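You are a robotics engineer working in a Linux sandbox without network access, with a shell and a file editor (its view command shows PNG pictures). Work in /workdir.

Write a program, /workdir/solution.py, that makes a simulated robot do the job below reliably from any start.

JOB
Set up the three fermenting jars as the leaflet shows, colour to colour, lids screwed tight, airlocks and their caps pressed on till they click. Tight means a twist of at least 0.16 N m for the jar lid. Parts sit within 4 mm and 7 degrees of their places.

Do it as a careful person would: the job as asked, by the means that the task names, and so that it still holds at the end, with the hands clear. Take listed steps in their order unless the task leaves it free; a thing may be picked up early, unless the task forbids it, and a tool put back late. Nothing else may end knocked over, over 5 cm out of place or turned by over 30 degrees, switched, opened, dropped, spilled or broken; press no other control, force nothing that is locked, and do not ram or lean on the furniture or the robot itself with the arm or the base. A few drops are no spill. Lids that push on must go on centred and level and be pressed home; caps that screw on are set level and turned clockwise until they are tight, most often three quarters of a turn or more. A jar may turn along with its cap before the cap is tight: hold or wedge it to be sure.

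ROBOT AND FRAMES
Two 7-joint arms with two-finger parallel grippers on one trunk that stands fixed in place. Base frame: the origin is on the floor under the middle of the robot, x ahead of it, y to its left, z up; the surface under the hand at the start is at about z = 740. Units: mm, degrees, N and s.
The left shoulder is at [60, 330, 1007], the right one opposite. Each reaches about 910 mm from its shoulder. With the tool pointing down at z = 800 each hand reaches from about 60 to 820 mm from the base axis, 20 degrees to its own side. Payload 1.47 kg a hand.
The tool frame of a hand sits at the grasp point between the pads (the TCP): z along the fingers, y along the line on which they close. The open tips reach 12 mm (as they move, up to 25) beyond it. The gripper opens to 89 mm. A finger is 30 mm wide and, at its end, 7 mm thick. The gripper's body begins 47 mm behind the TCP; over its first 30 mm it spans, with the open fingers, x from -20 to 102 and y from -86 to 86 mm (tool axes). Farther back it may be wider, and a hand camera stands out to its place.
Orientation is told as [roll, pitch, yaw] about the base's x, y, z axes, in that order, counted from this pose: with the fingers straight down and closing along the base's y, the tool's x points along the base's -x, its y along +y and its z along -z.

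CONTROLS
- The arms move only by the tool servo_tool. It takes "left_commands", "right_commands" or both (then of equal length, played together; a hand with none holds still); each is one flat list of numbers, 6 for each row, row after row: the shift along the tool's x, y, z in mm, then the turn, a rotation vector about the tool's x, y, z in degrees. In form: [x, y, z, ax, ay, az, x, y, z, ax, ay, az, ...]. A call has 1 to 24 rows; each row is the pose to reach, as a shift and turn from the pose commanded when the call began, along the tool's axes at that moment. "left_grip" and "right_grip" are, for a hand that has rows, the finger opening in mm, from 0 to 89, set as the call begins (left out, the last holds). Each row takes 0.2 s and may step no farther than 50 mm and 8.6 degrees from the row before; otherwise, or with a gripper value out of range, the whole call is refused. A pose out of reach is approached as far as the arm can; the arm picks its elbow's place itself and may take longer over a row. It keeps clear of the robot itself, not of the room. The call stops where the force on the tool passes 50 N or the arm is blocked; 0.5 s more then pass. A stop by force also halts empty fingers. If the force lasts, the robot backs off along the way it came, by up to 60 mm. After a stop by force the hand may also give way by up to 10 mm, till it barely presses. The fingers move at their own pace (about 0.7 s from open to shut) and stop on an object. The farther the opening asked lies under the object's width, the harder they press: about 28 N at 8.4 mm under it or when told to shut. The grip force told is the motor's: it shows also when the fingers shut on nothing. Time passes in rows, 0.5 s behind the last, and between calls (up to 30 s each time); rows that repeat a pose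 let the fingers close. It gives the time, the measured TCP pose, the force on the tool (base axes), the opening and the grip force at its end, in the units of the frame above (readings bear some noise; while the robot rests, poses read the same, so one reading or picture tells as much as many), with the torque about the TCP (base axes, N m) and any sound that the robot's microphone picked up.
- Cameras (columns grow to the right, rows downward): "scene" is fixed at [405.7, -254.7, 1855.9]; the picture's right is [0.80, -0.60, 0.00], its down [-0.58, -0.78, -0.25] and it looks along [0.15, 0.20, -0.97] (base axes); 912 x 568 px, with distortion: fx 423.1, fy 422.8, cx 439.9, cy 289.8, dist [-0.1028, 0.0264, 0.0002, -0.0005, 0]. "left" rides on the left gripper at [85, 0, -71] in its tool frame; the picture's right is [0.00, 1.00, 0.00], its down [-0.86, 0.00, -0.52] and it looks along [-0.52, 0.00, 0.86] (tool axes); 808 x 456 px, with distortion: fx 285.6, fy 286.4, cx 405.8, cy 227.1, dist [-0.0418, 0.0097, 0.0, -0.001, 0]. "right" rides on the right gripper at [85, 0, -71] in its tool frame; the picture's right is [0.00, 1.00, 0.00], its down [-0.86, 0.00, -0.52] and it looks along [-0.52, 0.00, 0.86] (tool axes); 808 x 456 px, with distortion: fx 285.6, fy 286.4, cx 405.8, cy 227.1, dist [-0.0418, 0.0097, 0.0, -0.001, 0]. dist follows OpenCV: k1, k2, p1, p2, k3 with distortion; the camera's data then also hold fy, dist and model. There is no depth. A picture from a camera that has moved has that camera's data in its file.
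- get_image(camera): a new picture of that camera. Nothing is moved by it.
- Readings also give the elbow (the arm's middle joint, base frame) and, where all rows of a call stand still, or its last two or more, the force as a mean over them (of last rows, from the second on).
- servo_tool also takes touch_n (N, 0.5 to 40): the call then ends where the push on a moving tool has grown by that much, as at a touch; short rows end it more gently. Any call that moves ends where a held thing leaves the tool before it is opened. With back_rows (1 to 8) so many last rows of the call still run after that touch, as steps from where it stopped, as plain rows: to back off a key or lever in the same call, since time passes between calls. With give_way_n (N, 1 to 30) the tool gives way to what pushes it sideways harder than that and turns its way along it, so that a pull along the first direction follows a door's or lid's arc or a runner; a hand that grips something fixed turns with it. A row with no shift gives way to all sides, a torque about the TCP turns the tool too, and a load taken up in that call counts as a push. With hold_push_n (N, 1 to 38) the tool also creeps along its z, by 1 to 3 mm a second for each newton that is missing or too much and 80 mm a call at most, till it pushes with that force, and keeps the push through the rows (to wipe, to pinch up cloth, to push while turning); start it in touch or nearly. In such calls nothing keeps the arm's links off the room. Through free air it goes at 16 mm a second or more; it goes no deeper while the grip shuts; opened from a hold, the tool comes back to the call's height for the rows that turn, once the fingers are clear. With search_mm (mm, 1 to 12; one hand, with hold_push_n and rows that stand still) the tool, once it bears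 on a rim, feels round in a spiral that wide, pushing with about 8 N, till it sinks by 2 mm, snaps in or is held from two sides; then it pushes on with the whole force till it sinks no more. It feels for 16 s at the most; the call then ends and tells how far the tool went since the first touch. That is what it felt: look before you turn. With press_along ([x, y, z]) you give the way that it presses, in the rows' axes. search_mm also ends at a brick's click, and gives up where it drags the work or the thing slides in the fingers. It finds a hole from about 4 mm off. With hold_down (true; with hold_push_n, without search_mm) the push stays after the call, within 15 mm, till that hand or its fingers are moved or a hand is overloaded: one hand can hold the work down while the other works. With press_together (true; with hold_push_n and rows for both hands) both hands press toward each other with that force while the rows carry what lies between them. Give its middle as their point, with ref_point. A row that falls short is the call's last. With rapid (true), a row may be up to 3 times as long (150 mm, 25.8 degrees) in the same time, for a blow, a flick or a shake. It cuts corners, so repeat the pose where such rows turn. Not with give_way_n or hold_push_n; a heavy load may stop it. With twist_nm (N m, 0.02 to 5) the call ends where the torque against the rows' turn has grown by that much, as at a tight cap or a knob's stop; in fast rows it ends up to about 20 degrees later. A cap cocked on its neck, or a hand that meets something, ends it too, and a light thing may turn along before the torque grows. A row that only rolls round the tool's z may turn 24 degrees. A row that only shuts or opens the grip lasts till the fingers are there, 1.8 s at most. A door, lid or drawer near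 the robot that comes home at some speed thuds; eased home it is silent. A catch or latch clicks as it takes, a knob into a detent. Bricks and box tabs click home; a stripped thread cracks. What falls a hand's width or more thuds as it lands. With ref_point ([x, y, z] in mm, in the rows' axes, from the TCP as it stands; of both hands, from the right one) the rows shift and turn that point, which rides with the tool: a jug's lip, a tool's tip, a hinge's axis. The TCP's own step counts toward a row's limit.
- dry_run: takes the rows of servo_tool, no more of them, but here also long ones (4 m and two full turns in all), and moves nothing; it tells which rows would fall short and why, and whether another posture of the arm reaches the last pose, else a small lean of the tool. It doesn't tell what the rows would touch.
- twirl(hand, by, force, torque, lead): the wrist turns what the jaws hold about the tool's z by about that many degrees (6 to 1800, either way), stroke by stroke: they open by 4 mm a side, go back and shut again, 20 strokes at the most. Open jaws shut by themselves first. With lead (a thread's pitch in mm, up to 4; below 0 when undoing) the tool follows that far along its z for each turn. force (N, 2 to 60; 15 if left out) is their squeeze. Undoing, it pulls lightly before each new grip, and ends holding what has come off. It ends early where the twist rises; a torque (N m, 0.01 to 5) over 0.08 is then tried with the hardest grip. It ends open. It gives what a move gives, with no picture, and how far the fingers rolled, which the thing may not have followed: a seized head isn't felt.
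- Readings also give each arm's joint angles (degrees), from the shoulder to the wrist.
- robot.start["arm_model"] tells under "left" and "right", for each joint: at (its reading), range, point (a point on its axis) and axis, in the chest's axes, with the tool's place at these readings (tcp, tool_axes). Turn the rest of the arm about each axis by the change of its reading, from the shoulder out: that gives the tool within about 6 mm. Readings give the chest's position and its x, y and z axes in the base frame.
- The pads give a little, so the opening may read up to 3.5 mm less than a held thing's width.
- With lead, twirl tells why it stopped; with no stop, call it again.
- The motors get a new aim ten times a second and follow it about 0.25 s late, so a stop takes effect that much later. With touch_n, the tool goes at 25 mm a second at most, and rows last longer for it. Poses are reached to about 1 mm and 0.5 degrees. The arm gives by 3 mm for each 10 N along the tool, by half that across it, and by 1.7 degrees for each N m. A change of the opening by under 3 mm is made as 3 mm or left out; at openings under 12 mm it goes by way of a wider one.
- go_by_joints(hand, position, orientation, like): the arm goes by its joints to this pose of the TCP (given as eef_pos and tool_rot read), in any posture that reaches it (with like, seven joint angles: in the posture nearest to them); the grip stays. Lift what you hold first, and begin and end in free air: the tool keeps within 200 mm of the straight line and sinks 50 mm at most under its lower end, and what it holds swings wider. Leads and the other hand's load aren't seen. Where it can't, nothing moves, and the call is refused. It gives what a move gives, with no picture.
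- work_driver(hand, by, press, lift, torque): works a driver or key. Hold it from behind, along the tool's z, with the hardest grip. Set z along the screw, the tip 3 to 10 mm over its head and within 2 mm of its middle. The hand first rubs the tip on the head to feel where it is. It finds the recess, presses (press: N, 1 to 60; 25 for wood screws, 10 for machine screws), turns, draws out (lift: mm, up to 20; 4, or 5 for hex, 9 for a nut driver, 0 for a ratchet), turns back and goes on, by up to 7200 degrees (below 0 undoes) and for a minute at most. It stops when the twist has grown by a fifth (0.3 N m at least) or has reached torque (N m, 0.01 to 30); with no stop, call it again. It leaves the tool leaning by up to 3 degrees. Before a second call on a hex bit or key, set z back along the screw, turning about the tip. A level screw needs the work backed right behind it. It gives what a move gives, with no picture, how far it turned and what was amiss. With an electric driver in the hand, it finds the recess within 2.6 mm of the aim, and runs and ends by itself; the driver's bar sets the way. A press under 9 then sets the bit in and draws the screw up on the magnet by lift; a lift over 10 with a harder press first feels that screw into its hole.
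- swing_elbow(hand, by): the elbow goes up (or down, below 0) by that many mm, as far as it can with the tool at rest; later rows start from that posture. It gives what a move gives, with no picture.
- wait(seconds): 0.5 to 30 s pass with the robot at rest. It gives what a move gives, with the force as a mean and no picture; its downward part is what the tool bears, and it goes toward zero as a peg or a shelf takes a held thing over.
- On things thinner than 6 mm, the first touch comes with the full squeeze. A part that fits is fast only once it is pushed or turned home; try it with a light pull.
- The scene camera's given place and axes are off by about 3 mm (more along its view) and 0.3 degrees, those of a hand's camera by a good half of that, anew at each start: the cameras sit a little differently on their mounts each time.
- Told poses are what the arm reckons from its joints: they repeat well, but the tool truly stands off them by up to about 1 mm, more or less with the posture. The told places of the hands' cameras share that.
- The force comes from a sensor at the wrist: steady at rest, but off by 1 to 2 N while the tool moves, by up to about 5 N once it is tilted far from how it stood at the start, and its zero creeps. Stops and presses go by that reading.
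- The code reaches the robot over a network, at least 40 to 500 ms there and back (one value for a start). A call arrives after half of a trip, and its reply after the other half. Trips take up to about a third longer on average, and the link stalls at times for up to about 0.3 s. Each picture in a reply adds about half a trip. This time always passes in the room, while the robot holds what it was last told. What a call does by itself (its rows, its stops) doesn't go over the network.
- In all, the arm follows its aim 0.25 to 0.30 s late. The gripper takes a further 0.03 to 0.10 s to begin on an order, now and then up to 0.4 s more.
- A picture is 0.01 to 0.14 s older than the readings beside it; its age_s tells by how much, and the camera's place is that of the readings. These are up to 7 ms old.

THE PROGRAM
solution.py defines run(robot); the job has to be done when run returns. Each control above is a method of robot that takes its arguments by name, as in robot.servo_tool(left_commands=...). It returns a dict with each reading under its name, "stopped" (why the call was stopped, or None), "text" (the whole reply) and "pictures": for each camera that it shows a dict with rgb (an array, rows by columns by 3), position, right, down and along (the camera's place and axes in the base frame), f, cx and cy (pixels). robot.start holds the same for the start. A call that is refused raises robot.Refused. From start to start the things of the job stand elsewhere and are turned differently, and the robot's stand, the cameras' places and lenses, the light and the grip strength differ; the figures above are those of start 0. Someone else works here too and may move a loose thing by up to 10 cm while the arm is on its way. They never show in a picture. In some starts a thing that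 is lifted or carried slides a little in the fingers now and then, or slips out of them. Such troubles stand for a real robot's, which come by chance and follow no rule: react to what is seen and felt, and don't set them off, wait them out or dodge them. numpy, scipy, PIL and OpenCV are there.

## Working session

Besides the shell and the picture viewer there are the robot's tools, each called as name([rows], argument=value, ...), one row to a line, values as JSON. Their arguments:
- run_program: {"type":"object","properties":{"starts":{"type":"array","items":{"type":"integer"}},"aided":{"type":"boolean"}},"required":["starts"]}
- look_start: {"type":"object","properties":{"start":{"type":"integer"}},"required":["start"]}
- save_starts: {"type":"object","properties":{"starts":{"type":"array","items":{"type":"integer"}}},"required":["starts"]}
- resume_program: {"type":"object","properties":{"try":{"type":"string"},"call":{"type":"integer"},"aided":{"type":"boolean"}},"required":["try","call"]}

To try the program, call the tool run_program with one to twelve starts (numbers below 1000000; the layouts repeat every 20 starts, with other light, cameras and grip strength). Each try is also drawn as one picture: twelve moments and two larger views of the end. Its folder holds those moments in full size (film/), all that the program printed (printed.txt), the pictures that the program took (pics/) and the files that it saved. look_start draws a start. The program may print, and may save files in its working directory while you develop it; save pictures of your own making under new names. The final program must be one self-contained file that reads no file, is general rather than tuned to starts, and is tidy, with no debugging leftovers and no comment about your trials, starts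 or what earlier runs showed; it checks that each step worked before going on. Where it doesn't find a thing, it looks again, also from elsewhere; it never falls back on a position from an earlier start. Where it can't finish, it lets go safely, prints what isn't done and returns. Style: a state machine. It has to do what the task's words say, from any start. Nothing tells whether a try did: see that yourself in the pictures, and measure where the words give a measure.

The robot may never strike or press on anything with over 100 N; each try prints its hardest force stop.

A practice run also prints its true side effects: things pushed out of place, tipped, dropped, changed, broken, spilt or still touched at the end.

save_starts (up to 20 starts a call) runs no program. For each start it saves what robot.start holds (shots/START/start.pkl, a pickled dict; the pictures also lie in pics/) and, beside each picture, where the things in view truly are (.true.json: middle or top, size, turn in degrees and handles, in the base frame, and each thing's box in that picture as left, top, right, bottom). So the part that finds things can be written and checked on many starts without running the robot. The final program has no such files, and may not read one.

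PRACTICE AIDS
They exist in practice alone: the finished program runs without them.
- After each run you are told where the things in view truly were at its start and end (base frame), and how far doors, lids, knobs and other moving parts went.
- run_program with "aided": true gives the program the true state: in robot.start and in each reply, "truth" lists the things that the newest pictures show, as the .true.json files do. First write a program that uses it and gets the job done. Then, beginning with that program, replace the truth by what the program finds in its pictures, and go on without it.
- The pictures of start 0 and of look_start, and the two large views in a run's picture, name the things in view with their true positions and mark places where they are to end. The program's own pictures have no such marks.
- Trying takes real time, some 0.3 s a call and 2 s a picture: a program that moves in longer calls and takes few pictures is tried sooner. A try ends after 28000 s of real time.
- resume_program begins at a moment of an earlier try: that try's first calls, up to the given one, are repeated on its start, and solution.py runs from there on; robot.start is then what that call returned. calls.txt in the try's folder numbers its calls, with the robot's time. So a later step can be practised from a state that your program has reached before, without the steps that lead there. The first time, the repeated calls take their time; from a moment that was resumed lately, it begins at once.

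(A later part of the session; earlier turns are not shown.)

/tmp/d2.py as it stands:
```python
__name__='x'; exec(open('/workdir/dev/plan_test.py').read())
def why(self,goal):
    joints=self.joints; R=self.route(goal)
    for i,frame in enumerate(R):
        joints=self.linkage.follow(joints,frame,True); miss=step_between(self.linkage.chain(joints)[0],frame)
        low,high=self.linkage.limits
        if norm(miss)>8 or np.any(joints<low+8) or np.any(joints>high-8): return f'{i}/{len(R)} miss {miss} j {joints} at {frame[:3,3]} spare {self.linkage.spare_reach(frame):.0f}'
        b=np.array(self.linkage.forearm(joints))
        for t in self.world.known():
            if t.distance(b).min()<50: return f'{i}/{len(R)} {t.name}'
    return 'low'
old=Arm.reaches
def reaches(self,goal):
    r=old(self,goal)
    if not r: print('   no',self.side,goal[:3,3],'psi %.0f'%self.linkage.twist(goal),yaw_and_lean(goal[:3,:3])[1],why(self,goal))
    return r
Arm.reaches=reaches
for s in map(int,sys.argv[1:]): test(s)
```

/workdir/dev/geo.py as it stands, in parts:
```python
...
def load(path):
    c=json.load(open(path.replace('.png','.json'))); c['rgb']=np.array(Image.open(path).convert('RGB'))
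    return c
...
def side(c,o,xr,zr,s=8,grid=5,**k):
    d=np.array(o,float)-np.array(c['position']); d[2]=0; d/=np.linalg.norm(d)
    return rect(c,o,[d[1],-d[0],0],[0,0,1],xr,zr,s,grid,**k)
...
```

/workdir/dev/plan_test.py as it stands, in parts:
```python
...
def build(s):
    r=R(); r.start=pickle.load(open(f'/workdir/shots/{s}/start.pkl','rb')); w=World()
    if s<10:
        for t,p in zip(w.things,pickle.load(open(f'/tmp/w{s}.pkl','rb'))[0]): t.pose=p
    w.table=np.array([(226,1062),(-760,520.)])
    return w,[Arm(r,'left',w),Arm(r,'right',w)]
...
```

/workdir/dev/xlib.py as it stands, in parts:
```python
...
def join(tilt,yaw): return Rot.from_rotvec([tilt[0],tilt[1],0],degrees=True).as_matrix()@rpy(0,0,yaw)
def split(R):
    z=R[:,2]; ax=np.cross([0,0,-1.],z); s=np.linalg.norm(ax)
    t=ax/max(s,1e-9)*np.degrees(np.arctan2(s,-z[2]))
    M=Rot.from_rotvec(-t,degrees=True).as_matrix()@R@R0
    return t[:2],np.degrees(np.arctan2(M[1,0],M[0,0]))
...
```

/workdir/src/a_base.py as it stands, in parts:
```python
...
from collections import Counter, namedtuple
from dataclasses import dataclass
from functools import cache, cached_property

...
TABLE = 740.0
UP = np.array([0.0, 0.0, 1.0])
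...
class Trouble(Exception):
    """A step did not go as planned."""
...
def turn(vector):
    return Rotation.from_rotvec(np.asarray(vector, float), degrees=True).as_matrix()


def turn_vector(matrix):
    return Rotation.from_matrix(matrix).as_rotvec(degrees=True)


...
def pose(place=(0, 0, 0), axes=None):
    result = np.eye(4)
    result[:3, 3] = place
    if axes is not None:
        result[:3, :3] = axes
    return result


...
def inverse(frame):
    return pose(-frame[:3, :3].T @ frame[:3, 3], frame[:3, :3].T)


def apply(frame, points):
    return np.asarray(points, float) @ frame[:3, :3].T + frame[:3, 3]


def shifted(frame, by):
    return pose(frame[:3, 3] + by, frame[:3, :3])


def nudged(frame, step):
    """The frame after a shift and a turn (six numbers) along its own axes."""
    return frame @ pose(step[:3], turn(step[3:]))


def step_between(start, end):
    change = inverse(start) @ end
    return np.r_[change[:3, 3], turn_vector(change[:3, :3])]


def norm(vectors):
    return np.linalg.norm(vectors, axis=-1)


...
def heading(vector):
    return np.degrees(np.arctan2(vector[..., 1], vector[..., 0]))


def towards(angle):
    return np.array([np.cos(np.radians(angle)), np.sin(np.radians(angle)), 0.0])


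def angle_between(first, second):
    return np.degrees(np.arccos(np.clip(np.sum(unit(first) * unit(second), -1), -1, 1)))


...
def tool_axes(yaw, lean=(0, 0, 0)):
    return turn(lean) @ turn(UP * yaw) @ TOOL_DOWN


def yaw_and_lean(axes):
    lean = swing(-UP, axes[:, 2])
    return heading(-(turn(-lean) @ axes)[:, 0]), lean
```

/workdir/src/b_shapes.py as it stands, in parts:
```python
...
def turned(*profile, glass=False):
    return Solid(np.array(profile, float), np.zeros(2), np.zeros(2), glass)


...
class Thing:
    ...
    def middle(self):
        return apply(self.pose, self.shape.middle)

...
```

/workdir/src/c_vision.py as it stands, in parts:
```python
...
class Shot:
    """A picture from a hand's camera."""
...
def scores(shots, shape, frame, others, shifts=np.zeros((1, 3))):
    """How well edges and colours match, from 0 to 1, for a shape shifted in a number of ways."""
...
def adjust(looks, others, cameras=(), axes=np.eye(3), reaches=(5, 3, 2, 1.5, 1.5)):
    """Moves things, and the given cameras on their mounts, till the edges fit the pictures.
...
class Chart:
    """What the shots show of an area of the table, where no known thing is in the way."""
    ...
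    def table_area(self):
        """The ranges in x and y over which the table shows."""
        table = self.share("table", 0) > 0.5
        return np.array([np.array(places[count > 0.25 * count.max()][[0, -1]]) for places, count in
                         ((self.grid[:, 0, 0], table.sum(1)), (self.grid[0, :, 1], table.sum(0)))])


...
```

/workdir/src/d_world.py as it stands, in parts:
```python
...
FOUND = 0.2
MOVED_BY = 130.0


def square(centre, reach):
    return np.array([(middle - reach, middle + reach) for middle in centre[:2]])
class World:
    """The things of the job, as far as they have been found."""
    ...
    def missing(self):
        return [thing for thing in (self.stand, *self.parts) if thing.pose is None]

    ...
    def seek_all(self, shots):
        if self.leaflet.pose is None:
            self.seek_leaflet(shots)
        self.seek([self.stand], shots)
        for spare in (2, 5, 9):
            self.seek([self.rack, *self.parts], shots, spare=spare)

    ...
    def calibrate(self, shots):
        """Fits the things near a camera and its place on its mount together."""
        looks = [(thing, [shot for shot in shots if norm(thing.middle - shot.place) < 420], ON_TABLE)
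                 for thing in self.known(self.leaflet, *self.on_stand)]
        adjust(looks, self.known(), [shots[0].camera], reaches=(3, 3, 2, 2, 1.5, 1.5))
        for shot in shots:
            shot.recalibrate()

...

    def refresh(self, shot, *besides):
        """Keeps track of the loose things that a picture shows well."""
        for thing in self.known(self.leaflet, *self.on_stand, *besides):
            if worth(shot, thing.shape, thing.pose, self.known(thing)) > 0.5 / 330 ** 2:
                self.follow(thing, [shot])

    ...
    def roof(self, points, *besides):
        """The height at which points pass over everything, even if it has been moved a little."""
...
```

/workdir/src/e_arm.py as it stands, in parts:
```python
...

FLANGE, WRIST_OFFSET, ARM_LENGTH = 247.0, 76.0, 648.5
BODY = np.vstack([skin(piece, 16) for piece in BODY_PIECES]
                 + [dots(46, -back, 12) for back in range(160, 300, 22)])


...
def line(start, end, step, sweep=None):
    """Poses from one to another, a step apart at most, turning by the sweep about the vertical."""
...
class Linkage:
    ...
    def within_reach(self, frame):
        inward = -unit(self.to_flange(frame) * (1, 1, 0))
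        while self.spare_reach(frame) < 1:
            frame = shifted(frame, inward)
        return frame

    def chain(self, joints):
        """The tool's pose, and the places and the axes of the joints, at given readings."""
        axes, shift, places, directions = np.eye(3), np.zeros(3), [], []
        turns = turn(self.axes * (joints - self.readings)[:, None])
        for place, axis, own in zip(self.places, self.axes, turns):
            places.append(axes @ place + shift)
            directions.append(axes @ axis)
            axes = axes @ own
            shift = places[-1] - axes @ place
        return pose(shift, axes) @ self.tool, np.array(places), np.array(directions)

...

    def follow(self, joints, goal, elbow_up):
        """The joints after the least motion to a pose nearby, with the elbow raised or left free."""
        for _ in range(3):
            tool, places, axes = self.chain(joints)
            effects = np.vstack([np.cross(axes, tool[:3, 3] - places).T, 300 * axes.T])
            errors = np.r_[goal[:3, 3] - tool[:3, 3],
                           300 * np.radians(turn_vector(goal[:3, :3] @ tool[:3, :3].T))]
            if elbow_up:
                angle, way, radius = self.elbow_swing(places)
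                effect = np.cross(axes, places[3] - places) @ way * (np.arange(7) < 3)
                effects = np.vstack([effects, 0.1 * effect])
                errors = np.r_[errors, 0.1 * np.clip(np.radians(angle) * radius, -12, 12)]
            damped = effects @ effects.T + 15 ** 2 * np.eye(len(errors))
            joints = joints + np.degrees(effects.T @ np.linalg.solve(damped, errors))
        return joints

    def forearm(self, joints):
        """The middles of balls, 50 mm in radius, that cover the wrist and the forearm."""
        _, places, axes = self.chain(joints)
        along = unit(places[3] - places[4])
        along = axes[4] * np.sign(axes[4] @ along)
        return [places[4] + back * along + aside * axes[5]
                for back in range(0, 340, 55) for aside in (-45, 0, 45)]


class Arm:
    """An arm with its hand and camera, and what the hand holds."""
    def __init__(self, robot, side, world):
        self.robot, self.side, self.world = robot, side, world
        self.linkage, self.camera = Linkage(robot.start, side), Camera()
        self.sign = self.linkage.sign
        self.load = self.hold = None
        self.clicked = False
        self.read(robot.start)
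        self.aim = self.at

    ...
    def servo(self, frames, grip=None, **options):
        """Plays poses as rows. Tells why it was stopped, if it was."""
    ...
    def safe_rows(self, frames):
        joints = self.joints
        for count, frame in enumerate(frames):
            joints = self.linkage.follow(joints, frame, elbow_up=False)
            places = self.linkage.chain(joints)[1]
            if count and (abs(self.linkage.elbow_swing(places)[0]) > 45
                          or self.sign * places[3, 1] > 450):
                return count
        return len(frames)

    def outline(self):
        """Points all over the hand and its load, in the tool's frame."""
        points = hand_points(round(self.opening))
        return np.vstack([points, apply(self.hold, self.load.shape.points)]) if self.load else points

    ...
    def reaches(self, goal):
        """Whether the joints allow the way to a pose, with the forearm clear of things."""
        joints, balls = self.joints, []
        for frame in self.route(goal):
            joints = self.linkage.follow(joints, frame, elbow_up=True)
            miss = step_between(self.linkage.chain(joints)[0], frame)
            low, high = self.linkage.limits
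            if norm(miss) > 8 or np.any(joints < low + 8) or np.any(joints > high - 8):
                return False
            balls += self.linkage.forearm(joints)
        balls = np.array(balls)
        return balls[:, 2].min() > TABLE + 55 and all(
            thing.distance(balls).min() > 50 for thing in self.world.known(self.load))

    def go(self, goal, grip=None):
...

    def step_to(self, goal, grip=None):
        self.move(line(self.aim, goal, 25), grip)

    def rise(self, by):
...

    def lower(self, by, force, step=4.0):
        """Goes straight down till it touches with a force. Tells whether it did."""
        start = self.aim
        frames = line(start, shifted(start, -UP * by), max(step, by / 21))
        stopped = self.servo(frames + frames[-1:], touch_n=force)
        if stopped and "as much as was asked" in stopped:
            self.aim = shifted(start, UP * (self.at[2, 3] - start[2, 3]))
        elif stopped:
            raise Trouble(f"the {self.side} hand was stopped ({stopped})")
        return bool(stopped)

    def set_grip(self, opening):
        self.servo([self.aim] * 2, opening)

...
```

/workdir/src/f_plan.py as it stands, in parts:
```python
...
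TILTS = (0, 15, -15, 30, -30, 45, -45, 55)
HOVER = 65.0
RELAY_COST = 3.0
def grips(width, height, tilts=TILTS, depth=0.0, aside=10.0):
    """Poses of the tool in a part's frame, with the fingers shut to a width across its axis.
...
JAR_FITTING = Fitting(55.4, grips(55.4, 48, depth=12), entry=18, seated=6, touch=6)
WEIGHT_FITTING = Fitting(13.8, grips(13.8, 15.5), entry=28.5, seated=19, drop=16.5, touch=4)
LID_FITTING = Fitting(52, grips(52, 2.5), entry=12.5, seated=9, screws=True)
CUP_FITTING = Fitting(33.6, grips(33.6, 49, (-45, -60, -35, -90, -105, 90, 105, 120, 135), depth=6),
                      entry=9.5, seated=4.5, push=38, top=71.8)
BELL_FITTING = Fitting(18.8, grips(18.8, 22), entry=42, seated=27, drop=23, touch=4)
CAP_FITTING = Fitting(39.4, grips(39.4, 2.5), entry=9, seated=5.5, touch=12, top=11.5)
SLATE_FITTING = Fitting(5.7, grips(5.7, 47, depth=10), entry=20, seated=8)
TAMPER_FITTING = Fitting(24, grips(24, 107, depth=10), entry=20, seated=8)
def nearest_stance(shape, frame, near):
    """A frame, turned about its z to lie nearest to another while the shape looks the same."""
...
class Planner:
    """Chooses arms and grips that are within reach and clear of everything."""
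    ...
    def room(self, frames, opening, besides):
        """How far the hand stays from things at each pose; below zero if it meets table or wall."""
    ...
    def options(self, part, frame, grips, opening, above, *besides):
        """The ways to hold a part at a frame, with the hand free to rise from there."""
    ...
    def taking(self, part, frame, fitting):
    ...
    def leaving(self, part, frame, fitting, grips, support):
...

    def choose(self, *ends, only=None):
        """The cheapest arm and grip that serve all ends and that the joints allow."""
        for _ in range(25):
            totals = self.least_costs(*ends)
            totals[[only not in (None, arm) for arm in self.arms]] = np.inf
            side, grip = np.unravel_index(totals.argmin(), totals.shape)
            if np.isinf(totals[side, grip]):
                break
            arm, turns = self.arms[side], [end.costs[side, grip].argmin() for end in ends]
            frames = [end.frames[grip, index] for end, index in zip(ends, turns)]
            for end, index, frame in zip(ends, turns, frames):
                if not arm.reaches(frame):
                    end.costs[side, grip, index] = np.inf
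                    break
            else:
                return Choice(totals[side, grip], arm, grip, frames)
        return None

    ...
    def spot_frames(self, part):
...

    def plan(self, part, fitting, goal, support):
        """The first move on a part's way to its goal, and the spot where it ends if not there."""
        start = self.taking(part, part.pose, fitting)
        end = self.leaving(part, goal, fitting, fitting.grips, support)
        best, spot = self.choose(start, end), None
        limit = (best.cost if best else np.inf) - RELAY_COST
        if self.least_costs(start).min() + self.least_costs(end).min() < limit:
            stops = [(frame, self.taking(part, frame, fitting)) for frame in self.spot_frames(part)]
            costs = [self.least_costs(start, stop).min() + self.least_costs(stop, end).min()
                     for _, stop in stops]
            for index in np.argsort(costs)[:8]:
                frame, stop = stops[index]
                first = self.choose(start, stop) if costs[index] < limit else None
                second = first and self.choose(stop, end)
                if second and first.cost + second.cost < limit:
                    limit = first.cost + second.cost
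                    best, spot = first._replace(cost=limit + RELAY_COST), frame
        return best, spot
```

```bash
cd /workdir; python3 - <<'E'
p='/workdir/src/e_arm.py'; s=open(p).read()
a=s.index("    def follow(self, joints, goal, elbow_up):"); b=s.index("    def forearm(self")
s=s[:a]+'''    def follow(self, joints, goal, plain):
        """The joints after the least motion to a pose nearby, kept to the plain posture or not."""
        for _ in range(3):
            tool, places, axes = self.chain(joints)
            effects = np.vstack([np.cross(axes, tool[:3, 3] - places).T, 300 * axes.T,
                                 30 * plain * np.eye(7)[2]])
            errors = np.r_[goal[:3, 3] - tool[:3, 3],
                           300 * np.radians(turn_vector(goal[:3, :3] @ tool[:3, :3].T)),
                           30 * plain * np.radians(np.clip(-joints[2], -4, 4))]
            damped = effects @ effects.T + 15 ** 2 * np.eye(7)
            joints = joints + np.degrees(effects.T @ np.linalg.solve(damped, errors))
        return joints

'''+s[b:]
s=s.replace("elbow_up=False","plain=False").replace("elbow_up=True","plain=True")
s=s.replace('''FLANGE, WRIST_OFFSET, ARM_LENGTH = 247.0, 76.0, 648.5
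''','''FLANGE, WRIST_OFFSET, ARM_LENGTH = 247.0, 76.0, 648.5
PLAIN_POSTURE = [0, -5, 0, 115, 0, 70, 0]
IN_HAND = np.array([3, 0.3, 3, 0.4, 4, 0.4])
''')
s=s.replace('''    def chain(self, joints):''','''    def untwisted(self, frame, limit=135):
        twist = self.twist(frame)
        return pose(frame[:3, 3], turn(UP * (np.clip(twist, -limit, limit) - twist)) @ frame[:3, :3])

    def chain(self, joints):''')
s=s.replace('''        self.load = self.hold = None
        self.clicked = False
''','''        self.load = self.hold = None
        self.width, self.clicked = 0.0, False
''')
a=s.index("    def lower(self, by, force")
s=s[:a]+'''    def lower(self, goal, force, step=4.0):
        """Goes straight down to a pose, or till it touches with a force. Tells whether it did."""
        self.aim = self.at
        depth = self.at[2, 3] - goal[2, 3]
        frames = line(shifted(goal, UP * depth), goal, max(step, depth / 21))
        stopped = self.servo(frames + frames[-1:], touch_n=force)
        if stopped and "as much as was asked" in stopped:
            self.aim = shifted(goal, UP * (self.at[2, 3] - goal[2, 3]))
        elif stopped:
            raise Trouble(f"the {self.side} hand was stopped ({stopped})")
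        return bool(stopped)

    def press(self, force):
        """Presses straight down, more firmly each time, till something clicks."""
        goal = shifted(self.aim, -21 * UP)
        for share in (0.65, 1.0):
            if not self.clicked:
                self.lower(goal, share * force, step=1.0)

    def set_grip(self, opening):
        self.servo([self.aim] * 2, opening)

    def take(self, part, grip, width):
        self.width = width
        self.set_grip(width - 10)
        if not self.holds():
            raise Trouble(f"the fingers missed the {part.name}")
        self.load, self.hold = part, inverse(grip)

    def holds(self):
        return max(self.width - 5, 1.2) < self.opening < self.width + 3.5

    def let_go(self):
        self.load = None
        self.set_grip(self.opening + 9)

    def check_load(self, shot):
        """Finds how the load sits in the fingers, where it may have slid or turned."""
        part, axes = self.load, self.at[:3, :3]
        if not self.holds():
            raise Trouble(f"the {part.name} has left the fingers")
        slides = np.array([(x, 0, z) for x in np.arange(-9, 9.1, 1.5) for z in np.arange(-6, 12.1, 1.5)])
        pads, angles = self.at @ pose(15 * UP), np.arange(-16, 17, 4)
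        frames = [nudged(pads, (0, 0, 0, 0, angle, 0)) @ inverse(pads) @ part.pose for angle in angles]
        table = np.array([scores([shot], part.shape, frame, (), slides @ axes.T) for frame in frames])
        table -= 0.006 * norm(slides) + 0.004 * np.abs(angles)[:, None]
        angle, slide = np.unravel_index(table.argmax(), table.shape)
        part.pose = shifted(frames[angle], axes @ slides[slide])
        adjust([(part, [shot], IN_HAND)], (), axes=axes)
        part.score = scores([shot], part.shape, part.pose, ())[0]
        self.hold = inverse(self.at) @ part.pose

    def look(self):
        reply = self.read(self.robot.get_image(camera=self.side))
        self.aim = self.at
        return Shot(reply["pictures"][self.side], self.camera, self.opening)

    def view(self, point, yaw=None):
        """Takes a picture with the tool pointing down, at a point or as near above it as is safe."""
        yaw = yaw_and_lean(self.aim[:3, :3])[0] if yaw is None else yaw
        frame = self.linkage.untwisted(self.linkage.within_reach(pose(point, tool_axes(yaw))))
        points = apply(frame, self.outline())
        lack = np.max(self.world.roof(points, self.load) - points[:, 2], initial=0)
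        self.go(self.linkage.within_reach(shifted(frame, UP * lack)))
        return self.look()

    def views_around(self, point, height):
        """Pictures of a place from three sides."""
        ahead = heading(point - self.linkage.shoulder) + 180
        return [self.view(np.r_[point[:2], TABLE + height], ahead + twist) for twist in (-120, 0, 120)]

    def straighten(self):
        """Brings the arm back to the plain posture, with its elbow over the line to the hand."""
        place = [480, 280 * self.sign, 1070]
        self.go(pose(place, tool_axes(180)))
        with suppress(self.robot.Refused):
            self.read(self.robot.go_by_joints(hand=self.side, position=place, orientation=[0, 0, 180],
                                              like=PLAIN_POSTURE))
        self.aim = self.at

    def park(self):
        goal = pose((470, 460 * self.sign, 1010), tool_axes(180 + 18 * self.sign))
        if norm(self.aim[:3, 3] - goal[:3, 3]) > 20:
            if abs(self.joints[2]) > 55:
                self.straighten()
            self.go(goal)
'''
open(p,'w').write(s)
p='/workdir/src/a_base.py'; s=open(p).read()
s=s.replace("from dataclasses import dataclass\n","from contextlib import suppress\nfrom dataclasses import dataclass\n")
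open(p,'w').write(s)
p='/workdir/src/d_world.py'; s=open(p).read()
s=s.replace('''    def refresh(self, shot, *besides):''','''    def locate(self, support, shots):
        """Measures the stand, and a part on it. Tells whether either is where it was."""
        found = self.measure(self.stand, shots, NEARLY_STILL)
        return (support is not self.stand and self.measure(support, shots, IN_POCKET)) or found

    def refresh(self, shot, *besides):''')
s=s.replace('''MOVED_BY = 130.0
''','''MOVED_BY = 130.0
NEARLY_STILL = np.array([2, 2, 0.01, 0.01, 0.01, 1])
IN_POCKET = np.array([1.5, 1.5, 0.7, 0.01, 0.01, 2])
''')
open(p,'w').write(s)
E
cat > src/g_job.py <<'E'


# ---------------------------------------------------------------- the job

SURVEY = ((680, 380, 90), (620, 100, 90), (600, 70, 270), (680, 390, 270), (450, 290, 180))
TIGHT = 0.24
PATIENCE = 10


@dataclass(eq=False)
class Task:
    """One of some like parts is to go to a place on a support, after an earlier task."""

    parts: list
    support: Thing
    offset: tuple
    fitting: Fitting
    after: "Task" = None
    part: Thing = None
    placed: bool = False
    fast: bool = False
    done: bool = False
    misses: int = 0
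    searches: int = 0
    troubles: int = 0

    @property
    def goal(self):
        return self.support.pose @ pose(self.offset)

    @property
    def open(self):
        return not self.done and self.troubles < PATIENCE and (self.after is None or self.after.done)


def leaflet_steps(world):
    """The tasks, step by step as the leaflet orders them."""
    columns = []
    for colour, jar, lid, cup, cap in zip(COLOURS, world.jars, world.lids, world.cups, world.caps):
        column = [Task([jar], world.stand, (POCKETS[colour], 0, 12), JAR_FITTING),
                  Task(world.weights, jar, (0, 0, 47.5), WEIGHT_FITTING),
                  Task([lid], jar, (0, 0, 63.5), LID_FITTING),
                  Task([cup], lid, (0, 0, 13.5), CUP_FITTING),
                  Task(world.bells, cup, (0, 0, 30), BELL_FITTING),
                  Task([cap], cup, (0, 0, 63), CAP_FITTING)]
        for earlier, later in zip(column, column[1:]):
            later.after = earlier
        columns.append(column)
    return [*zip(*columns), [Task([world.slate], world.stand, (SLOT, 0, 10), SLATE_FITTING)],
            [Task([world.tamper], world.stand, (HOLE, 0, 10), TAMPER_FITTING)]]


class Job:
    """The state machine. Each state does one thing, checks it and returns the next state."""

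    def __init__(self, robot):
        self.robot, self.world = robot, World()
        self.arms = [Arm(robot, side, self.world) for side in ("left", "right")]
        self.planner = Planner(self.world, self.arms)
        self.steps = leaflet_steps(self.world)
        self.arm, self.task = self.arms[0], None
        self.choice = self.spot = self.last_seen = None
        self.surveys = 0

    def run(self):
        state = self.survey
        while state:
            try:
                state = state()
            except (Trouble, self.robot.Refused) as trouble:
                print("Trouble:", trouble)
                state = self.after_trouble(state)

    def after_trouble(self, state):
        if state == self.finish:
            return self.report
        if self.task is None:
            return self.survey if self.surveys < 4 else self.finish
        self.task.troubles += 1
        return self.recover if self.task.troubles < PATIENCE + 3 else self.finish

    def use(self, arm):
        """Gives an arm the table to itself."""
        for other in self.arms:
            if other is not arm:
                other.park()
        if abs(arm.joints[2]) > 65 and not arm.load:
            arm.straighten()
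        self.arm = arm
        return arm

    def scan(self):
        """Pictures of the whole table, from other places each time."""
        shift, shots = 45 * towards(140 * self.surveys) * (self.surveys > 0) + (0, -30, 0), []
        self.surveys += 1
        for arm in self.arms:
            self.use(arm).set_grip(89)
            shots += [arm.view(shift * (0.5, 1, 0) + (x, y * arm.sign, 1000), yaw * arm.sign)
                      for x, y, yaw in SURVEY]
        return shots

    # States that find things.

    def survey(self):
        world = self.world
        for arm in self.arms:
            arm.straighten()
        shots = self.scan()
        world.table = Chart(shots, world.table, []).table_area()
        world.seek_all(shots)
        if world.stand.pose is None:
            raise Trouble("the stand is not to be seen")
        for arm in self.arms[::-1]:
            shots += self.use(arm).views_around(world.stand.middle, 160)
            world.calibrate([shot for shot in shots if shot.camera is arm.camera])
        world.seek_all(shots)
        return self.choose

    def search(self):
        """Looks for a missing part near its last place, and after that all over the table."""
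        self.task.searches += 1
        if self.task.searches > 3:
            self.task.troubles = PATIENCE
        elif self.last_seen is None:
            self.world.seek_all(self.scan())
        else:
            arm = min(self.arms, key=lambda arm: norm(self.last_seen - arm.linkage.shoulder))
            self.use(arm).set_grip(89)
            self.world.seek_all(arm.views_around(self.last_seen, 220))
        self.last_seen = None
        return self.choose

    def lose(self, part):
        self.last_seen, part.pose = part.middle, None

    # States that bring a part to its place.

    def choose(self):
        """Takes up the next task. Within a step the far pockets come first."""
        for step in self.steps:
            tasks = [task for task in step if task.open]
            if tasks:
                self.task = min(tasks, key=lambda task: (task.troubles // 4, -task.goal[0, 3]))
                return self.fasten if self.task.placed else self.plan
        return self.finish

    def plan(self):
        task, world = self.task, self.world
        parts = [part for part in task.parts if part.pose is not None and part not in world.on_stand]
        if not parts:
            return self.search
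        plans = [(*self.planner.plan(part, task.fitting, task.goal, task.support), part) for part in parts]
        plans = [plan for plan in plans if plan[0]]
        if not plans:
            raise Trouble(f"no grip takes the {parts[0].name} to its place")
        self.choice, self.spot, task.part = min(plans, key=lambda plan: plan[0].cost)
        return self.approach

    def approach(self):
        """Hovers over the part and looks whether it, and what lies around it, has been moved."""
        part, fitting, planned = self.task.part, self.task.fitting, self.choice.frames[0]
        arm, grip = self.use(self.choice.arm), fitting.grips[self.choice.grip]
        arm.go(arm.linkage.within_reach(shifted(planned, UP * HOVER)), fitting.width + 14)
        shot = arm.look()
        if not self.world.follow(part, [shot]):
            self.lose(part)
            raise Trouble(f"the {part.name} is gone")
        self.world.refresh(shot, part)
        frame = nearest_stance(part.shape, part.pose, planned @ inverse(grip)) @ grip
        if (norm(step_between(planned, frame)) > 9
                or self.planner.room([frame], fitting.width + 14, [part])[0] < 1):
            raise Trouble(f"the {part.name}, or something beside it, has been moved")
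        self.choice.frames[0] = frame
        return self.grasp

    def grasp(self):
        arm, task, frame = self.arm, self.task, self.choice.frames[0]
        arm.step_to(shifted(frame, UP * 40))
        if arm.lower(frame, 5):
            if arm.at[2, 3] > frame[2, 3] + 2:
                raise Trouble(f"something is in the way of taking the {task.part.name}")
            arm.rise(2)
        arm.take(task.part, task.fitting.grips[self.choice.grip], task.fitting.width)
        return self.carry if self.spot is None else self.set_down

    def set_down(self):
        """Leaves the part on a free spot, from where a better grip can take it."""
        arm, part = self.arm, self.arm.load
        if self.spot is None:
            self.spot = self.planner.resting_place(arm)
        arm.go(shifted(self.spot @ inverse(arm.hold), UP * 22))
        shot = arm.look()
        arm.check_load(shot)
        self.world.refresh(shot, part)
        frame = nearest_stance(part.shape, self.spot, part.pose) @ inverse(arm.hold)
        arm.step_to(shifted(frame, UP * 10))
        arm.lower(shifted(frame, -6 * UP), 4, step=2)
        arm.let_go()
        part.pose, self.spot = frame @ arm.hold, None
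        arm.rise(HOVER)
        return self.choose

    def carry(self):
        arm, task, fitting = self.arm, self.task, self.task.fitting
        end = self.planner.leaving(task.part, task.goal, fitting, inverse(arm.hold)[None], task.support)
        choice = self.planner.choose(end, only=arm)
        if choice is None:
            task.troubles += 1
            return self.set_down
        arm.go(shifted(choice.frames[0], UP * (fitting.entry - fitting.drop + 12)))
        return self.seat

    def seat(self):
        """Sees how part and place lie to each other, and lowers the part in by touch."""
        arm, task, part, fitting = self.arm, self.task, self.task.part, self.task.fitting
        shot = arm.look()
        arm.check_load(shot)
        if not self.world.locate(task.support, [shot]):
            self.world.follow(self.world.stand, arm.views_around(self.world.stand.middle, 260))
            raise Trouble(f"the place of the {part.name} is not where it was")
        aside = 0.9 * np.sqrt(task.misses // 2 + task.misses) * towards(137 * task.misses)
        frame = shifted(nearest_stance(part.shape, task.goal, part.pose), aside) @ inverse(arm.hold)
        arm.step_to(shifted(frame, UP * (fitting.entry + 5)))
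        arm.clicked = False
        arm.lower(shifted(frame, -(3 + fitting.touch / 3) * UP), fitting.touch, step=2)
        if part.pose[2, 3] > task.goal[2, 3] + fitting.seated:
            task.misses += 1
            raise Trouble(f"the {part.name} did not go in")
        if fitting.push:
            arm.press(fitting.push)
        return self.release

    def release(self):
        arm, task, part = self.arm, self.task, self.task.part
        if task.fitting.drop:
            arm.rise(1.2)
        arm.let_go()
        height = part.pose[2, 3] - task.goal[2, 3] if task.fitting.screws else 0
        part.pose = nearest_stance(part.shape, task.goal, part.pose) @ pose(UP * height)
        self.world.on_stand.append(part)
        task.placed, task.fast = True, arm.clicked
        arm.rise(HOVER)
        return self.fasten

    # States that make a part fast and check it.

    def fasten(self):
        if self.task.fitting.screws and not self.task.fast:
            return self.screw
        return self.press if self.task.fitting.top and not self.task.fast else self.verify

    def hover_over_part(self, grips, opening):
        """Brings a hand over a part on the stand. Gives the pose at which it meets the part."""
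        part = self.task.part
        choice = self.planner.choose(self.planner.options(part, part.pose, grips, opening, 12),
                                     rather=self.arm)
        if choice is None:
            raise Trouble(f"no hand gets at the {part.name}")
        arm, grip = self.use(choice.arm), grips[choice.grip]
        arm.go(arm.linkage.within_reach(shifted(choice.frames[0], UP * 45)), opening)
        if not self.world.locate(part, [arm.look()]):
            self.world.follow(self.world.stand, arm.views_around(self.world.stand.middle, 260))
            raise Trouble(f"the {part.name} is not where it was")
        return nearest_stance(part.shape, part.pose, choice.frames[0] @ inverse(grip)) @ grip

    def screw(self):
        task, fitting = self.task, self.task.fitting
        frame = self.hover_over_part(fitting.grips[:1], fitting.width + 9)
        arm = self.arm
        arm.step_to(shifted(frame, UP * 25))
        if arm.lower(frame, 5) and arm.at[2, 3] > frame[2, 3] + 2:
            raise Trouble(f"something is in the way of turning the {task.part.name}")
        task.fast = arm.twirl(720, TIGHT)
        task.part.pose[2, 3] = task.goal[2, 3]
        arm.rise(HOVER)
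        if not task.fast:
            raise Trouble(f"the {task.part.name} is not tight yet")
        return self.verify

    def press(self):
        """Presses the part home from above with the fingertips."""
        task = self.task
        opening = 24 if task.fitting.push else 16
        frame = self.hover_over_part(grips(opening, task.fitting.top, TILTS[:5], aside=15), opening)
        arm = self.arm
        arm.step_to(shifted(frame, UP * 11))
        arm.clicked = False
        arm.lower(shifted(frame, -4 * UP), 5, step=2)
        arm.press(38)
        task.fast = arm.clicked or task.troubles > 1
        arm.rise(40)
        if not task.fast:
            raise Trouble(f"the {task.part.name} did not click")
        return self.verify

    def verify(self):
        task, part = self.task, self.task.part
        shot = self.arm.view(part.middle + UP * (part.shape.middle[2] + 70))
        self.world.locate(task.support, [shot])
        task.done = True
        return self.choose

    # States that end a trouble, or the job.

    def recover(self):
        arm, task = self.arm, self.task
        arm.read(self.robot.wait(seconds=0.5))
        if arm.load and not arm.holds():
            self.lose(arm.load)
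            arm.load = None
        if not arm.load:
            arm.set_grip(max(arm.opening, task.fitting.width + 9))
        arm.rise(25 if arm.load else HOVER)
        if arm.load:
            return self.carry if task.open and self.spot is None else self.set_down
        return self.choose

    def finish(self):
        for arm in (self.arm, *self.arms):
            arm.park()
        return self.report

    def report(self):
        for task in (task for step in self.steps for task in step if not task.done):
            print(f"Not done: the {task.parts[0].name} for the {task.support.name}.")


def run(robot):
    Job(robot).run()
E
python3 - <<'E'
p='/workdir/src/e_arm.py'; s=open(p).read()
s=s.replace('''    def set_grip(self, opening):''','''    def twirl(self, by, torque):
        """Turns what is between the fingers clockwise. Tells whether it ended at the torque."""
        reply = self.read(self.robot.twirl(hand=self.side, by=by, force=25, torque=torque, lead=3))
        self.aim = self.at
        return "torque asked" in str(reply["stopped"])

    def set_grip(self, opening):''')
open(p,'w').write(s)
p='/workdir/src/f_plan.py'; s=open(p).read()
s=s.replace('''    def choose(self, *ends, only=None):''','''    def choose(self, *ends, only=None, rather=None):''')
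s=s.replace('''            totals[[only not in (None, arm) for arm in self.arms]] = np.inf
''','''            totals[[only not in (None, arm) for arm in self.arms]] = np.inf
            totals[[rather is arm for arm in self.arms]] -= 0.4
''')
s=s.replace('''    def plan(self, part, fitting''','''    def resting_place(self, arm):
        """A pose on a free spot in which an arm can leave its load."""
        grip = inverse(arm.hold)[None]
        for frame in self.spot_frames(arm.load):
            choice = self.choose(self.options(arm.load, frame, grip, arm.opening + 9, 30), only=arm)
            if choice:
                return choice.frames[0] @ arm.hold
        raise Trouble(f"there is no room to leave the {arm.load.name}")

    def plan(self, part, fitting''')
s=s.replace('''                    best, spot = first._replace(cost=limit + RELAY_COST), frame
''','''                    best = first._replace(cost=limit + RELAY_COST)
                    spot = first.frames[1] @ inverse(fitting.grips[first.grip])
''')
s=s.replace('''                frame, stop = stops[index]
''','''                stop = stops[index]
''').replace('''            stops = [(frame, self.taking(part, frame, fitting)) for frame in self.spot_frames(part)]''','''            stops = [self.taking(part, frame, fitting) for frame in self.spot_frames(part)]''').replace("for _, stop in stops]","for stop in stops]")
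open(p,'w').write(s)
E
cat > dev/footer.py <<'E'


# ---- development hooks
import pickle, time, traceback
np.set_printoptions(suppress=True, linewidth=200, precision=1)
DEV = dict(job=None, n=0, clock=0, truth=None, state='', skip=SKIP_STEPS)
_read = Arm.read
def read(self, reply):
    _read(self, reply)
    DEV['clock'] = reply.get('clock', 0); DEV['reply'] = reply
    if reply.get('truth'): DEV['truth'] = reply['truth']
    extra = [l[:150] for l in reply['text'].split('\n') if l.startswith(('heard', 'stopped', 'fingers', 'strokes', 'short', 'row', 'note')) and 'as much as was asked' not in l]
    if extra: print('      *', extra)
    return reply
Arm.read = read
def brief(a):
    yaw, lean = yaw_and_lean(a.at[:3, :3])
    return f"{a.side[0]} {a.at[:3,3]} yaw {yaw:.0f} lean {norm(lean):.0f} o {a.opening} j {np.round(a.joints).astype(int).tolist()}"
_look = Arm.look
def look(self):
    shot = _look(self); job = DEV['job']; w = job.world; DEV['n'] += 1
    p = dict(shot.picture); p['rgb'] = cv2.imencode('.png', p['rgb'])[1]
    task = job.task
    pickle.dump(dict(pic=p, side=self.side, at=self.at, opening=self.opening, error=self.camera.error, colours=self.camera.table_colours[:], state=DEV['state'],
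                     poses=[None if t.pose is None else t.pose.copy() for t in w.things], on_stand=[w.things.index(t) for t in w.on_stand], table=w.table,
                     part=w.things.index(task.part) if task and task.part else None, support=w.things.index(task.support) if task else None,
                     hold=self.hold if self.load else None, truth=DEV['reply'].get('truth')), open(f"x{DEV['n']:03d}_{DEV['state']}.pkl", 'wb'))
    return shot
Arm.look = look
def off_truth(t):
    T = DEV['truth']
    if not T or t.pose is None: return ''
    near = min(T, key=lambda q: norm(t.middle - q['centre']))
    return f" true-est {np.array(near['centre']) - t.middle}"
_lower = Arm.lower
def lower(self, goal, force, step=4.0):
    before = self.at[:3, 3] - goal[:3, 3]
    r = _lower(self, goal, force, step); task = DEV['job'].task
    h = f"part-goal {self.load.pose[:3,3] - task.goal[:3,3]}" if self.load else ''
    print(f"      lower {force:.0f} from {before} to {self.at[:3,3] - goal[:3,3]} touch {r} {h} F {self.force} M {DEV['reply'][self.side + '_moment']} o {self.opening}")
    return r
Arm.lower = lower
_check = Arm.check_load
def check_load(self, shot):
    before = self.hold; _check(self, shot)
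    d = np.r_[apply(self.hold, self.load.shape.middle) - apply(before, self.load.shape.middle), turn_vector(self.hold[:3, :3] @ before[:3, :3].T)]
    print(f"      x{DEV['n']} in hand {self.load.name} {d} score {self.load.score:.2f}{off_truth(self.load)}")
Arm.check_load = check_load
_measure = World.measure
def measure(self, thing, shots, *a, **k):
    before = thing.pose; r = _measure(self, thing, shots, *a, **k); task = DEV['job'].task
    if not r or thing in (task.part, task.support, self.stand):
        print(f"      x{DEV['n']} measure {thing.name} {r} {thing.score:.2f} moved {apply(thing.pose, thing.shape.middle) - apply(before, thing.shape.middle)} {turn_vector(thing.pose[:3,:3] @ before[:3,:3].T)}{off_truth(thing)}")
    return r
World.measure = measure
_seek = World.seek
def seek(self, things, *a, **k):
    todo = [t for t in things if t.pose is None]; _seek(self, things, *a, **k)
    if todo: print('      seek', '; '.join(f"{t.name} " + ('-' if t.pose is None else f"{t.middle[:2].round()} {t.score:.2f}") for t in todo))
World.seek = seek
_straighten = Arm.straighten
def straighten(self):
    j = self.joints; _straighten(self); print('      straighten', j.round(), '->', brief(self))
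Arm.straighten = straighten
_raise = Arm.raise_elbow
def raise_elbow(self):
    j = self.joints; _raise(self)
    if j is not self.joints: print('      elbow', j.round(), '->', self.joints.round())
Arm.raise_elbow = raise_elbow
def logged(name):
    old = getattr(Job, name)
    def state(self):
        DEV['job'], DEV['state'] = self, name
        r = old(self); task = self.task
        if name == 'survey':
            print('table', self.world.table.ravel(), 'cameras', [np.round(a.camera.error, 2).tolist() for a in self.arms], 'missing', [t.name for t in self.world.missing()])
            for step in DEV['skip']:
                for t in self.steps[step]: t.done = True
        if name == 'plan' and r == self.approach:
            c = self.choice
            print(f"== {DEV['clock']:.0f} cpu {time.process_time():.0f} {task.part.name} at {task.part.middle} -> {task.support.name}: {c.arm.side} grip {c.grip} cost {c.cost:.1f} leans {[round(angle_between(f[:3,2], -UP)) for f in c.frames]} psi {[round(c.arm.linkage.twist(f)) for f in c.frames]}" + ('' if self.spot is None else f" VIA {self.spot[:3,3]}"))
        elif name not in ('choose', 'fasten', 'plan', 'release'):
            print(f"   {DEV['clock']:.0f} {name} {brief(self.arm)}")
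        return r
    setattr(Job, name, state)
for name in 'survey search choose plan approach grasp set_down carry seat release fasten screw press verify recover finish'.split():
    logged(name)
E
cat > build.sh <<'E'
#!/bin/bash
# build.sh [dev [skip steps]]
cd /workdir
cat src/[a-g]_*.py > solution.py
if [ "$1" = dev ]; then echo -e "\n\nSKIP_STEPS = [$2]" >> solution.py; cat dev/footer.py >> solution.py; fi
python3 -m py_compile solution.py && python3 -m pyflakes solution.py 2>/dev/null; wc -l solution.py
E
chmod +x build.sh; ./build.sh dev; OMP_NUM_THREADS=1 python3 /tmp/d2.py 0 6 3 8| cut -c1-260
```

```text
1767 solution.py
   no left [354.93 392.64 770.13] psi 10 [ 12.68 -43.18   0.  ] 16/28 miss [ 0.05  0.03  0.05  0.01 -0.01 -0.  ] j [ -1.33 -29.51   0.71 173.39 -38.87  11.19 -20.39] at [394.25 318.25 861.7 ] spare 486
   no left [352.93 392.05 767.65] psi 13 [ 15.5  -52.77   0.  ] 16/29 miss [ 0.12  0.1   0.18  0.03 -0.   -0.  ] j [ -3.89 -30.5    1.26 173.65 -57.89   8.06  -7.78] at [395.43 313.38 866.99] spare 500
   no left [358.62 393.72 773.08] psi 7 [  8.45 -28.78   0.  ] 19/28 miss [ 0.02  0.02  0.03  0.01 -0.   -0.  ] j [ -4.6  -24.59   0.45 173.5  -25.13  10.31 -14.79] at [385.19 341.37 836.81] spare 480
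   no left [454.93 392.64 770.13] psi 13 [ 12.68 -43.18   0.  ] 26/28 miss [ 0.  0. -0.  0. -0.  0.] j [  -8.14    3.78    0.    152.96 -164.49   22.19  171.41] at [454.93 392.64 784.34] spare 449
   no left [452.93 392.05 767.65] psi 15 [ 15.5  -52.77   0.  ] 27/29 miss [ 0. -0.  0.  0. -0.  0.] j [  -5.57    3.53   -0.01  160.33 -166.     39.23  175.29] at [452.93 392.05 785.32] spare 445
   no left [354.93 207.36 770.13] psi 14 [-12.68 -43.18   0.  ] 14/24 miss [ 0.15  0.1   0.12  0.06 -0.04 -0.  ] j [ 16.15 -22.62   1.85 173.34 -16.68  -0.02 -38.6 ] at [391.86 201.95 856.99] spare 477
   no left [352.93 207.95 767.65] psi 17 [-15.5  -52.77   0.  ] 13/25 miss [ 0.18  0.08  0.12  0.05 -0.05 -0.  ] j [ 15.77 -24.95   2.   173.58 -16.57  -0.69 -50.14] at [398.   201.22 871.93] spare 478
   no left [358.62 206.28 773.08] psi 10 [ -8.45 -28.78   0.  ] 18/24 miss [ 0.13  0.43  0.59  0.22  0.01 -0.01] j [ 12.32 -15.22   3.66 173.3  -25.03  -3.07  -3.54] at [376.44 203.76 818.79] spare 480
0 jar:l0/0.0 jar:l0/0.2 jar:l15/1.1 weig:l0/0.0 weig:l0/0.2 weig:r0/0.0 lid:l0/0.1 lid:l15/0.8 lid:l15/0.8 airl>:l0/6.5 airl:l45/2.9 airl>:r0/7.3 airl:r45/3.1 airl>:r0/6.6 airl:r45/3.1 bell:r0/0.3 bell:r0/0.0 bell:r30/1.5 cap:r0/0.4 cap:r0/0.2 cap:r0/0.1 slat:
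   no right [ 554.06 -180.63  891.12] psi -51 [34.02 29.46 -0.  ] 18/32 miss [ 0.15 -0.28 -0.19 -0.04  0.01 -0.06] j [ 142.33 -110.98  -47.02   96.26  -78.62  126.68   19.55] at [ 526.21 -197.56  936.49] spare 152
   no right [ 551.2  -182.52  891.12] psi -63 [40.49 19.66 -0.  ] 24/34 miss [-0.11 -0.36 -0.1  -0.01  0.02 -0.07] j [ 131.09 -110.59  -57.6   102.07  -72.75  110.38   57.59] at [ 533.81 -193.05  920.68] spare 171
   no right [ 556.33 -178.07  891.12] psi -39 [25.24 37.26 -0.  ] 16/30 miss [ 0.18 -0.2  -0.22 -0.04  0.01 -0.05] j [ 149.33 -109.31  -43.07   89.89  -81.32  135.12    6.63] at [ 525.64 -197.24  939.52] spare 130
   no right [ 757.98 -299.46  775.57] psi 5 [-0.  0.  0.] 16/27 miss [ 0.21  0.06 -0.25 -0.06  0.01 -0.04] j [ 162.66 -109.86  -29.01   78.72 -137.22  137.78  -29.74] at [ 678.51 -276.96  919.45] spare 81
   no right [ 753.21 -300.06  774.94] psi 5 [  1.84 -14.89   0.  ] 16/28 miss [ 0.31  0.03 -0.28 -0.06  0.02 -0.05] j [ 149.39 -111.77  -40.99   93.36 -125.63  127.09  -21.86] at [ 675.13 -277.38  926.83] spare 130
   no right [ 757.39 -294.69  774.94] psi -1 [-14.89  -1.84   0.  ] 17/28 miss [ 0.18  0.09 -0.23 -0.05  0.02 -0.02] j [ 170.47 -109.41  -26.99   76.59 -156.89  141.34  -31.3 ] at [ 689.42 -276.6   922.34] spare 71
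   no right [ 758.57 -304.23  774.94] psi 10 [14.89  1.84 -0.  ] 14/27 miss [ 0.28  0.02 -0.24 -0.05 -0.   -0.05] j [ 150.05 -108.26  -39.64   82.9  -112.38  129.11  -33.85] at [ 656.17 -273.51  921.03] spare 100
   no right [ 748.77 -300.61  773.08] psi 6 [  3.69 -29.77   0.  ] 18/28 miss [ 0.4  -0.11 -0.26 -0.04  0.05 -0.06] j [ 136.07 -111.16  -53.44  103.39 -122.25  109.22   -4.2 ] at [ 693.92 -284.29  927.27] spare 168
   no right [460.09 199.9  770.13] psi 93 [34.01 29.47 -0.  ] 9/14 miss [ 0.47  0.02  0.02  0.    0.   -0.07] j [ 169.69 -107.9   -67.62   86.22  -78.01   90.23  -64.38] at [464.32 129.53 857.49] spare 112
   no right [460.02 199.87 770.13] psi 58 [44.54  6.4  -0.  ] 12/15 miss [ 0.32 -0.38  0.13  0.03  0.02 -0.06] j [ 164.46 -108.58  -84.39   99.31  -93.42   55.3   -20.06] at [460.02 199.87 820.31] spare 163
   no right [560.02 199.87 770.13] psi 64 [44.54  6.4  -0.  ] 10/16 miss [ 0.52 -0.15  0.    0.    0.02 -0.07] j [ 166.46 -108.5   -67.3    88.57  -91.66   77.7   -41.75] at [548.55 134.92 877.49] spare 121
   no right [559.95 199.88 770.13] psi 24 [ 40.93 -18.69   0.  ] 16/20 miss [ 0.35 -0.49 -0.05  0.02  0.04 -0.05] j [ 170.5  -113.5   -72.5    94.41 -122.81   63.8    12.9 ] at [559.95 199.88 858.17] spare 140
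   no right [451.49 209.82 775.57] psi 77 [ 0. -0.  0.] 8/14 miss [ 0.37  0.02  0.03  0.01 -0.01 -0.07] j [174.51 -78.62 -83.62  89.42 -78.62  96.35 -57.92] at [459.99 101.79 877.  ] spare 123
   no right [454.63 206.19 774.94] psi 83 [11.34  9.82 -0.  ] 8/14 miss [ 0.38  0.02  0.04  0.01 -0.01 -0.07] j [169.64 -83.95 -79.43  90.32 -75.2   93.12 -61.02] at [462.35  99.07 885.88] spare 125
   no right [447.85 206.68 774.94] psi 75 [  9.82 -11.34   0.  ] 9/14 miss [ 0.39 -0.12  0.18  0.03  0.   -0.06] j [171.69 -67.95 -92.98  99.   -78.16  75.63 -48.36] at [454.13 135.18 875.81] spare 157
   no right [458.15 212.87 775.57] psi 44 [ 0. -0.  0.] 7/14 miss [ 0.34 -0.11  0.13  0.03 -0.02 -0.06] j [167.59 -68.23 -89.55  94.44 -68.28  88.73 -43.52] at [467.27  67.81 890.54] spare 138
   no right [458.83 208.11 774.94] psi 49 [14.85  2.13 -0.  ] 9/14 miss [ 0.33 -0.23  0.09  0.01 -0.01 -0.07] j [171.4  -81.69 -84.4   92.18 -78.48  83.06 -27.42] at [463.28 136.38 872.1 ] spare 132
   no right [447.53 203.66 775.57] psi 110 [ 0. -0.  0.] 8/15 miss [ 0.31  0.18  0.    0.01 -0.01 -0.07] j [174.14 -79.09 -80.54  89.66 -78.99  99.34 -82.06] at [457.02  97.17 894.52] spare 124
   no right [452.14 202.31 774.94] psi 115 [ 4.23 14.39 -0.  ] 7/15 miss [ 0.29  0.18  0.    0.02 -0.01 -0.07] j [168.59 -81.   -77.42  88.1  -71.03 101.63 -88.21] at [463.26  60.77 909.85] spare 118
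   no right [446.17 199.05 774.94] psi 112 [14.39 -4.23  0.  ] 9/15 miss [ 0.36  0.12  0.09  0.01  0.01 -0.06] j [168.67 -77.23 -83.98  98.27 -79.61  81.86 -78.11] at [452.73 128.83 894.01] spare 154
   no right [465.4  211.83 775.57] psi 12 [-0. -0.  0.] 10/18 miss [ 0.29 -0.21  0.03  0.   -0.02 -0.07] j [170.21 -77.16 -83.02  91.63 -76.89  96.42 -17.82] at [471.68  76.16 887.48] spare 130
   no right [470.86 176.23 770.13] psi 79 [40.93 18.69 -0.  ] 10/14 miss [ 0.48 -0.22  0.07  0.01  0.01 -0.07] j [ 168.66 -109.31  -70.59   90.72  -80.81   74.04  -41.04] at [470.86 176.23 876.41] spare 127
   no right [471.72 174.34 767.65] psi 82 [50.03 22.85 -0.  ] 10/16 miss [ 0.48 -0.17  0.09  0.02  0.02 -0.07] j [ 161.34 -110.78  -70.5    96.47  -75.76   72.74  -48.29] at [472.87 141.28 900.67] spare 147
   no right [447.53 196.34 775.57] psi 143 [ 0.  0. -0.] 8/15 miss [ 0.19  0.29 -0.04  0.01 -0.01 -0.07] j [ 173.74  -82.49  -77.3    90.65  -82.15  102.49 -106.12] at [457.02  91.68 894.52] spare 128
   no right [448.88 191.73 774.94] psi 148 [14.39  4.23 -0.  ] 8/14 miss [ 0.22  0.31 -0.    0.   -0.   -0.07] j [ 169.82  -88.1   -75.95   94.36  -82.47   92.4  -107.91] at [455.54 116.45 889.54] spare 140
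   no right [ 650.22 -415.34  787.19] psi -37 [-0. -0.  0.] 22/33 miss [ 0.22 -0.16 -0.27 -0.04  0.05 -0.05] j [ 133.38 -111.76  -47.72   99.29 -111.03  132.59   22.91] at [ 607.71 -365.52  895.83] spare 157
   no right [ 666.12 -473.01  787.19] psi 13 [ 0. -0.  0.] 15/25 miss [ 0.3   0.03 -0.24 -0.06  0.01 -0.06] j [ 124.12 -109.51  -58.06  101.18 -106.05  123.67  -25.15] at [ 605.92 -389.44  860.66] spare 165
   no right [ 666.12 -473.01  787.19] psi -2 [ 0. -0.  0.] 16/27 miss [ 0.3  -0.01 -0.24 -0.06  0.01 -0.06] j [ 124.79 -110.29  -56.92  101.73 -106.62  124.9   -17.26] at [ 603.6  -386.23  863.39] spare 167
   no right [ 666.12 -473.01  787.19] psi 28 [ 0. -0.  0.] 14/23 miss [ 0.3   0.06 -0.23 -0.05 -0.   -0.06] j [ 123.28 -108.43  -59.56  100.51 -105.21  122.05  -33.09] at [ 608.65 -393.24  857.42] spare 162
   no right [ 666.12 -473.01  787.19] psi -77 [ 0. -0.  0.] 22/37 miss [ 0.2  -0.22 -0.24 -0.03  0.05 -0.06] j [ 124.46 -109.46  -57.44  102.2  -105.32  124.52   28.71] at [ 600.9  -382.48  866.58] spare 169
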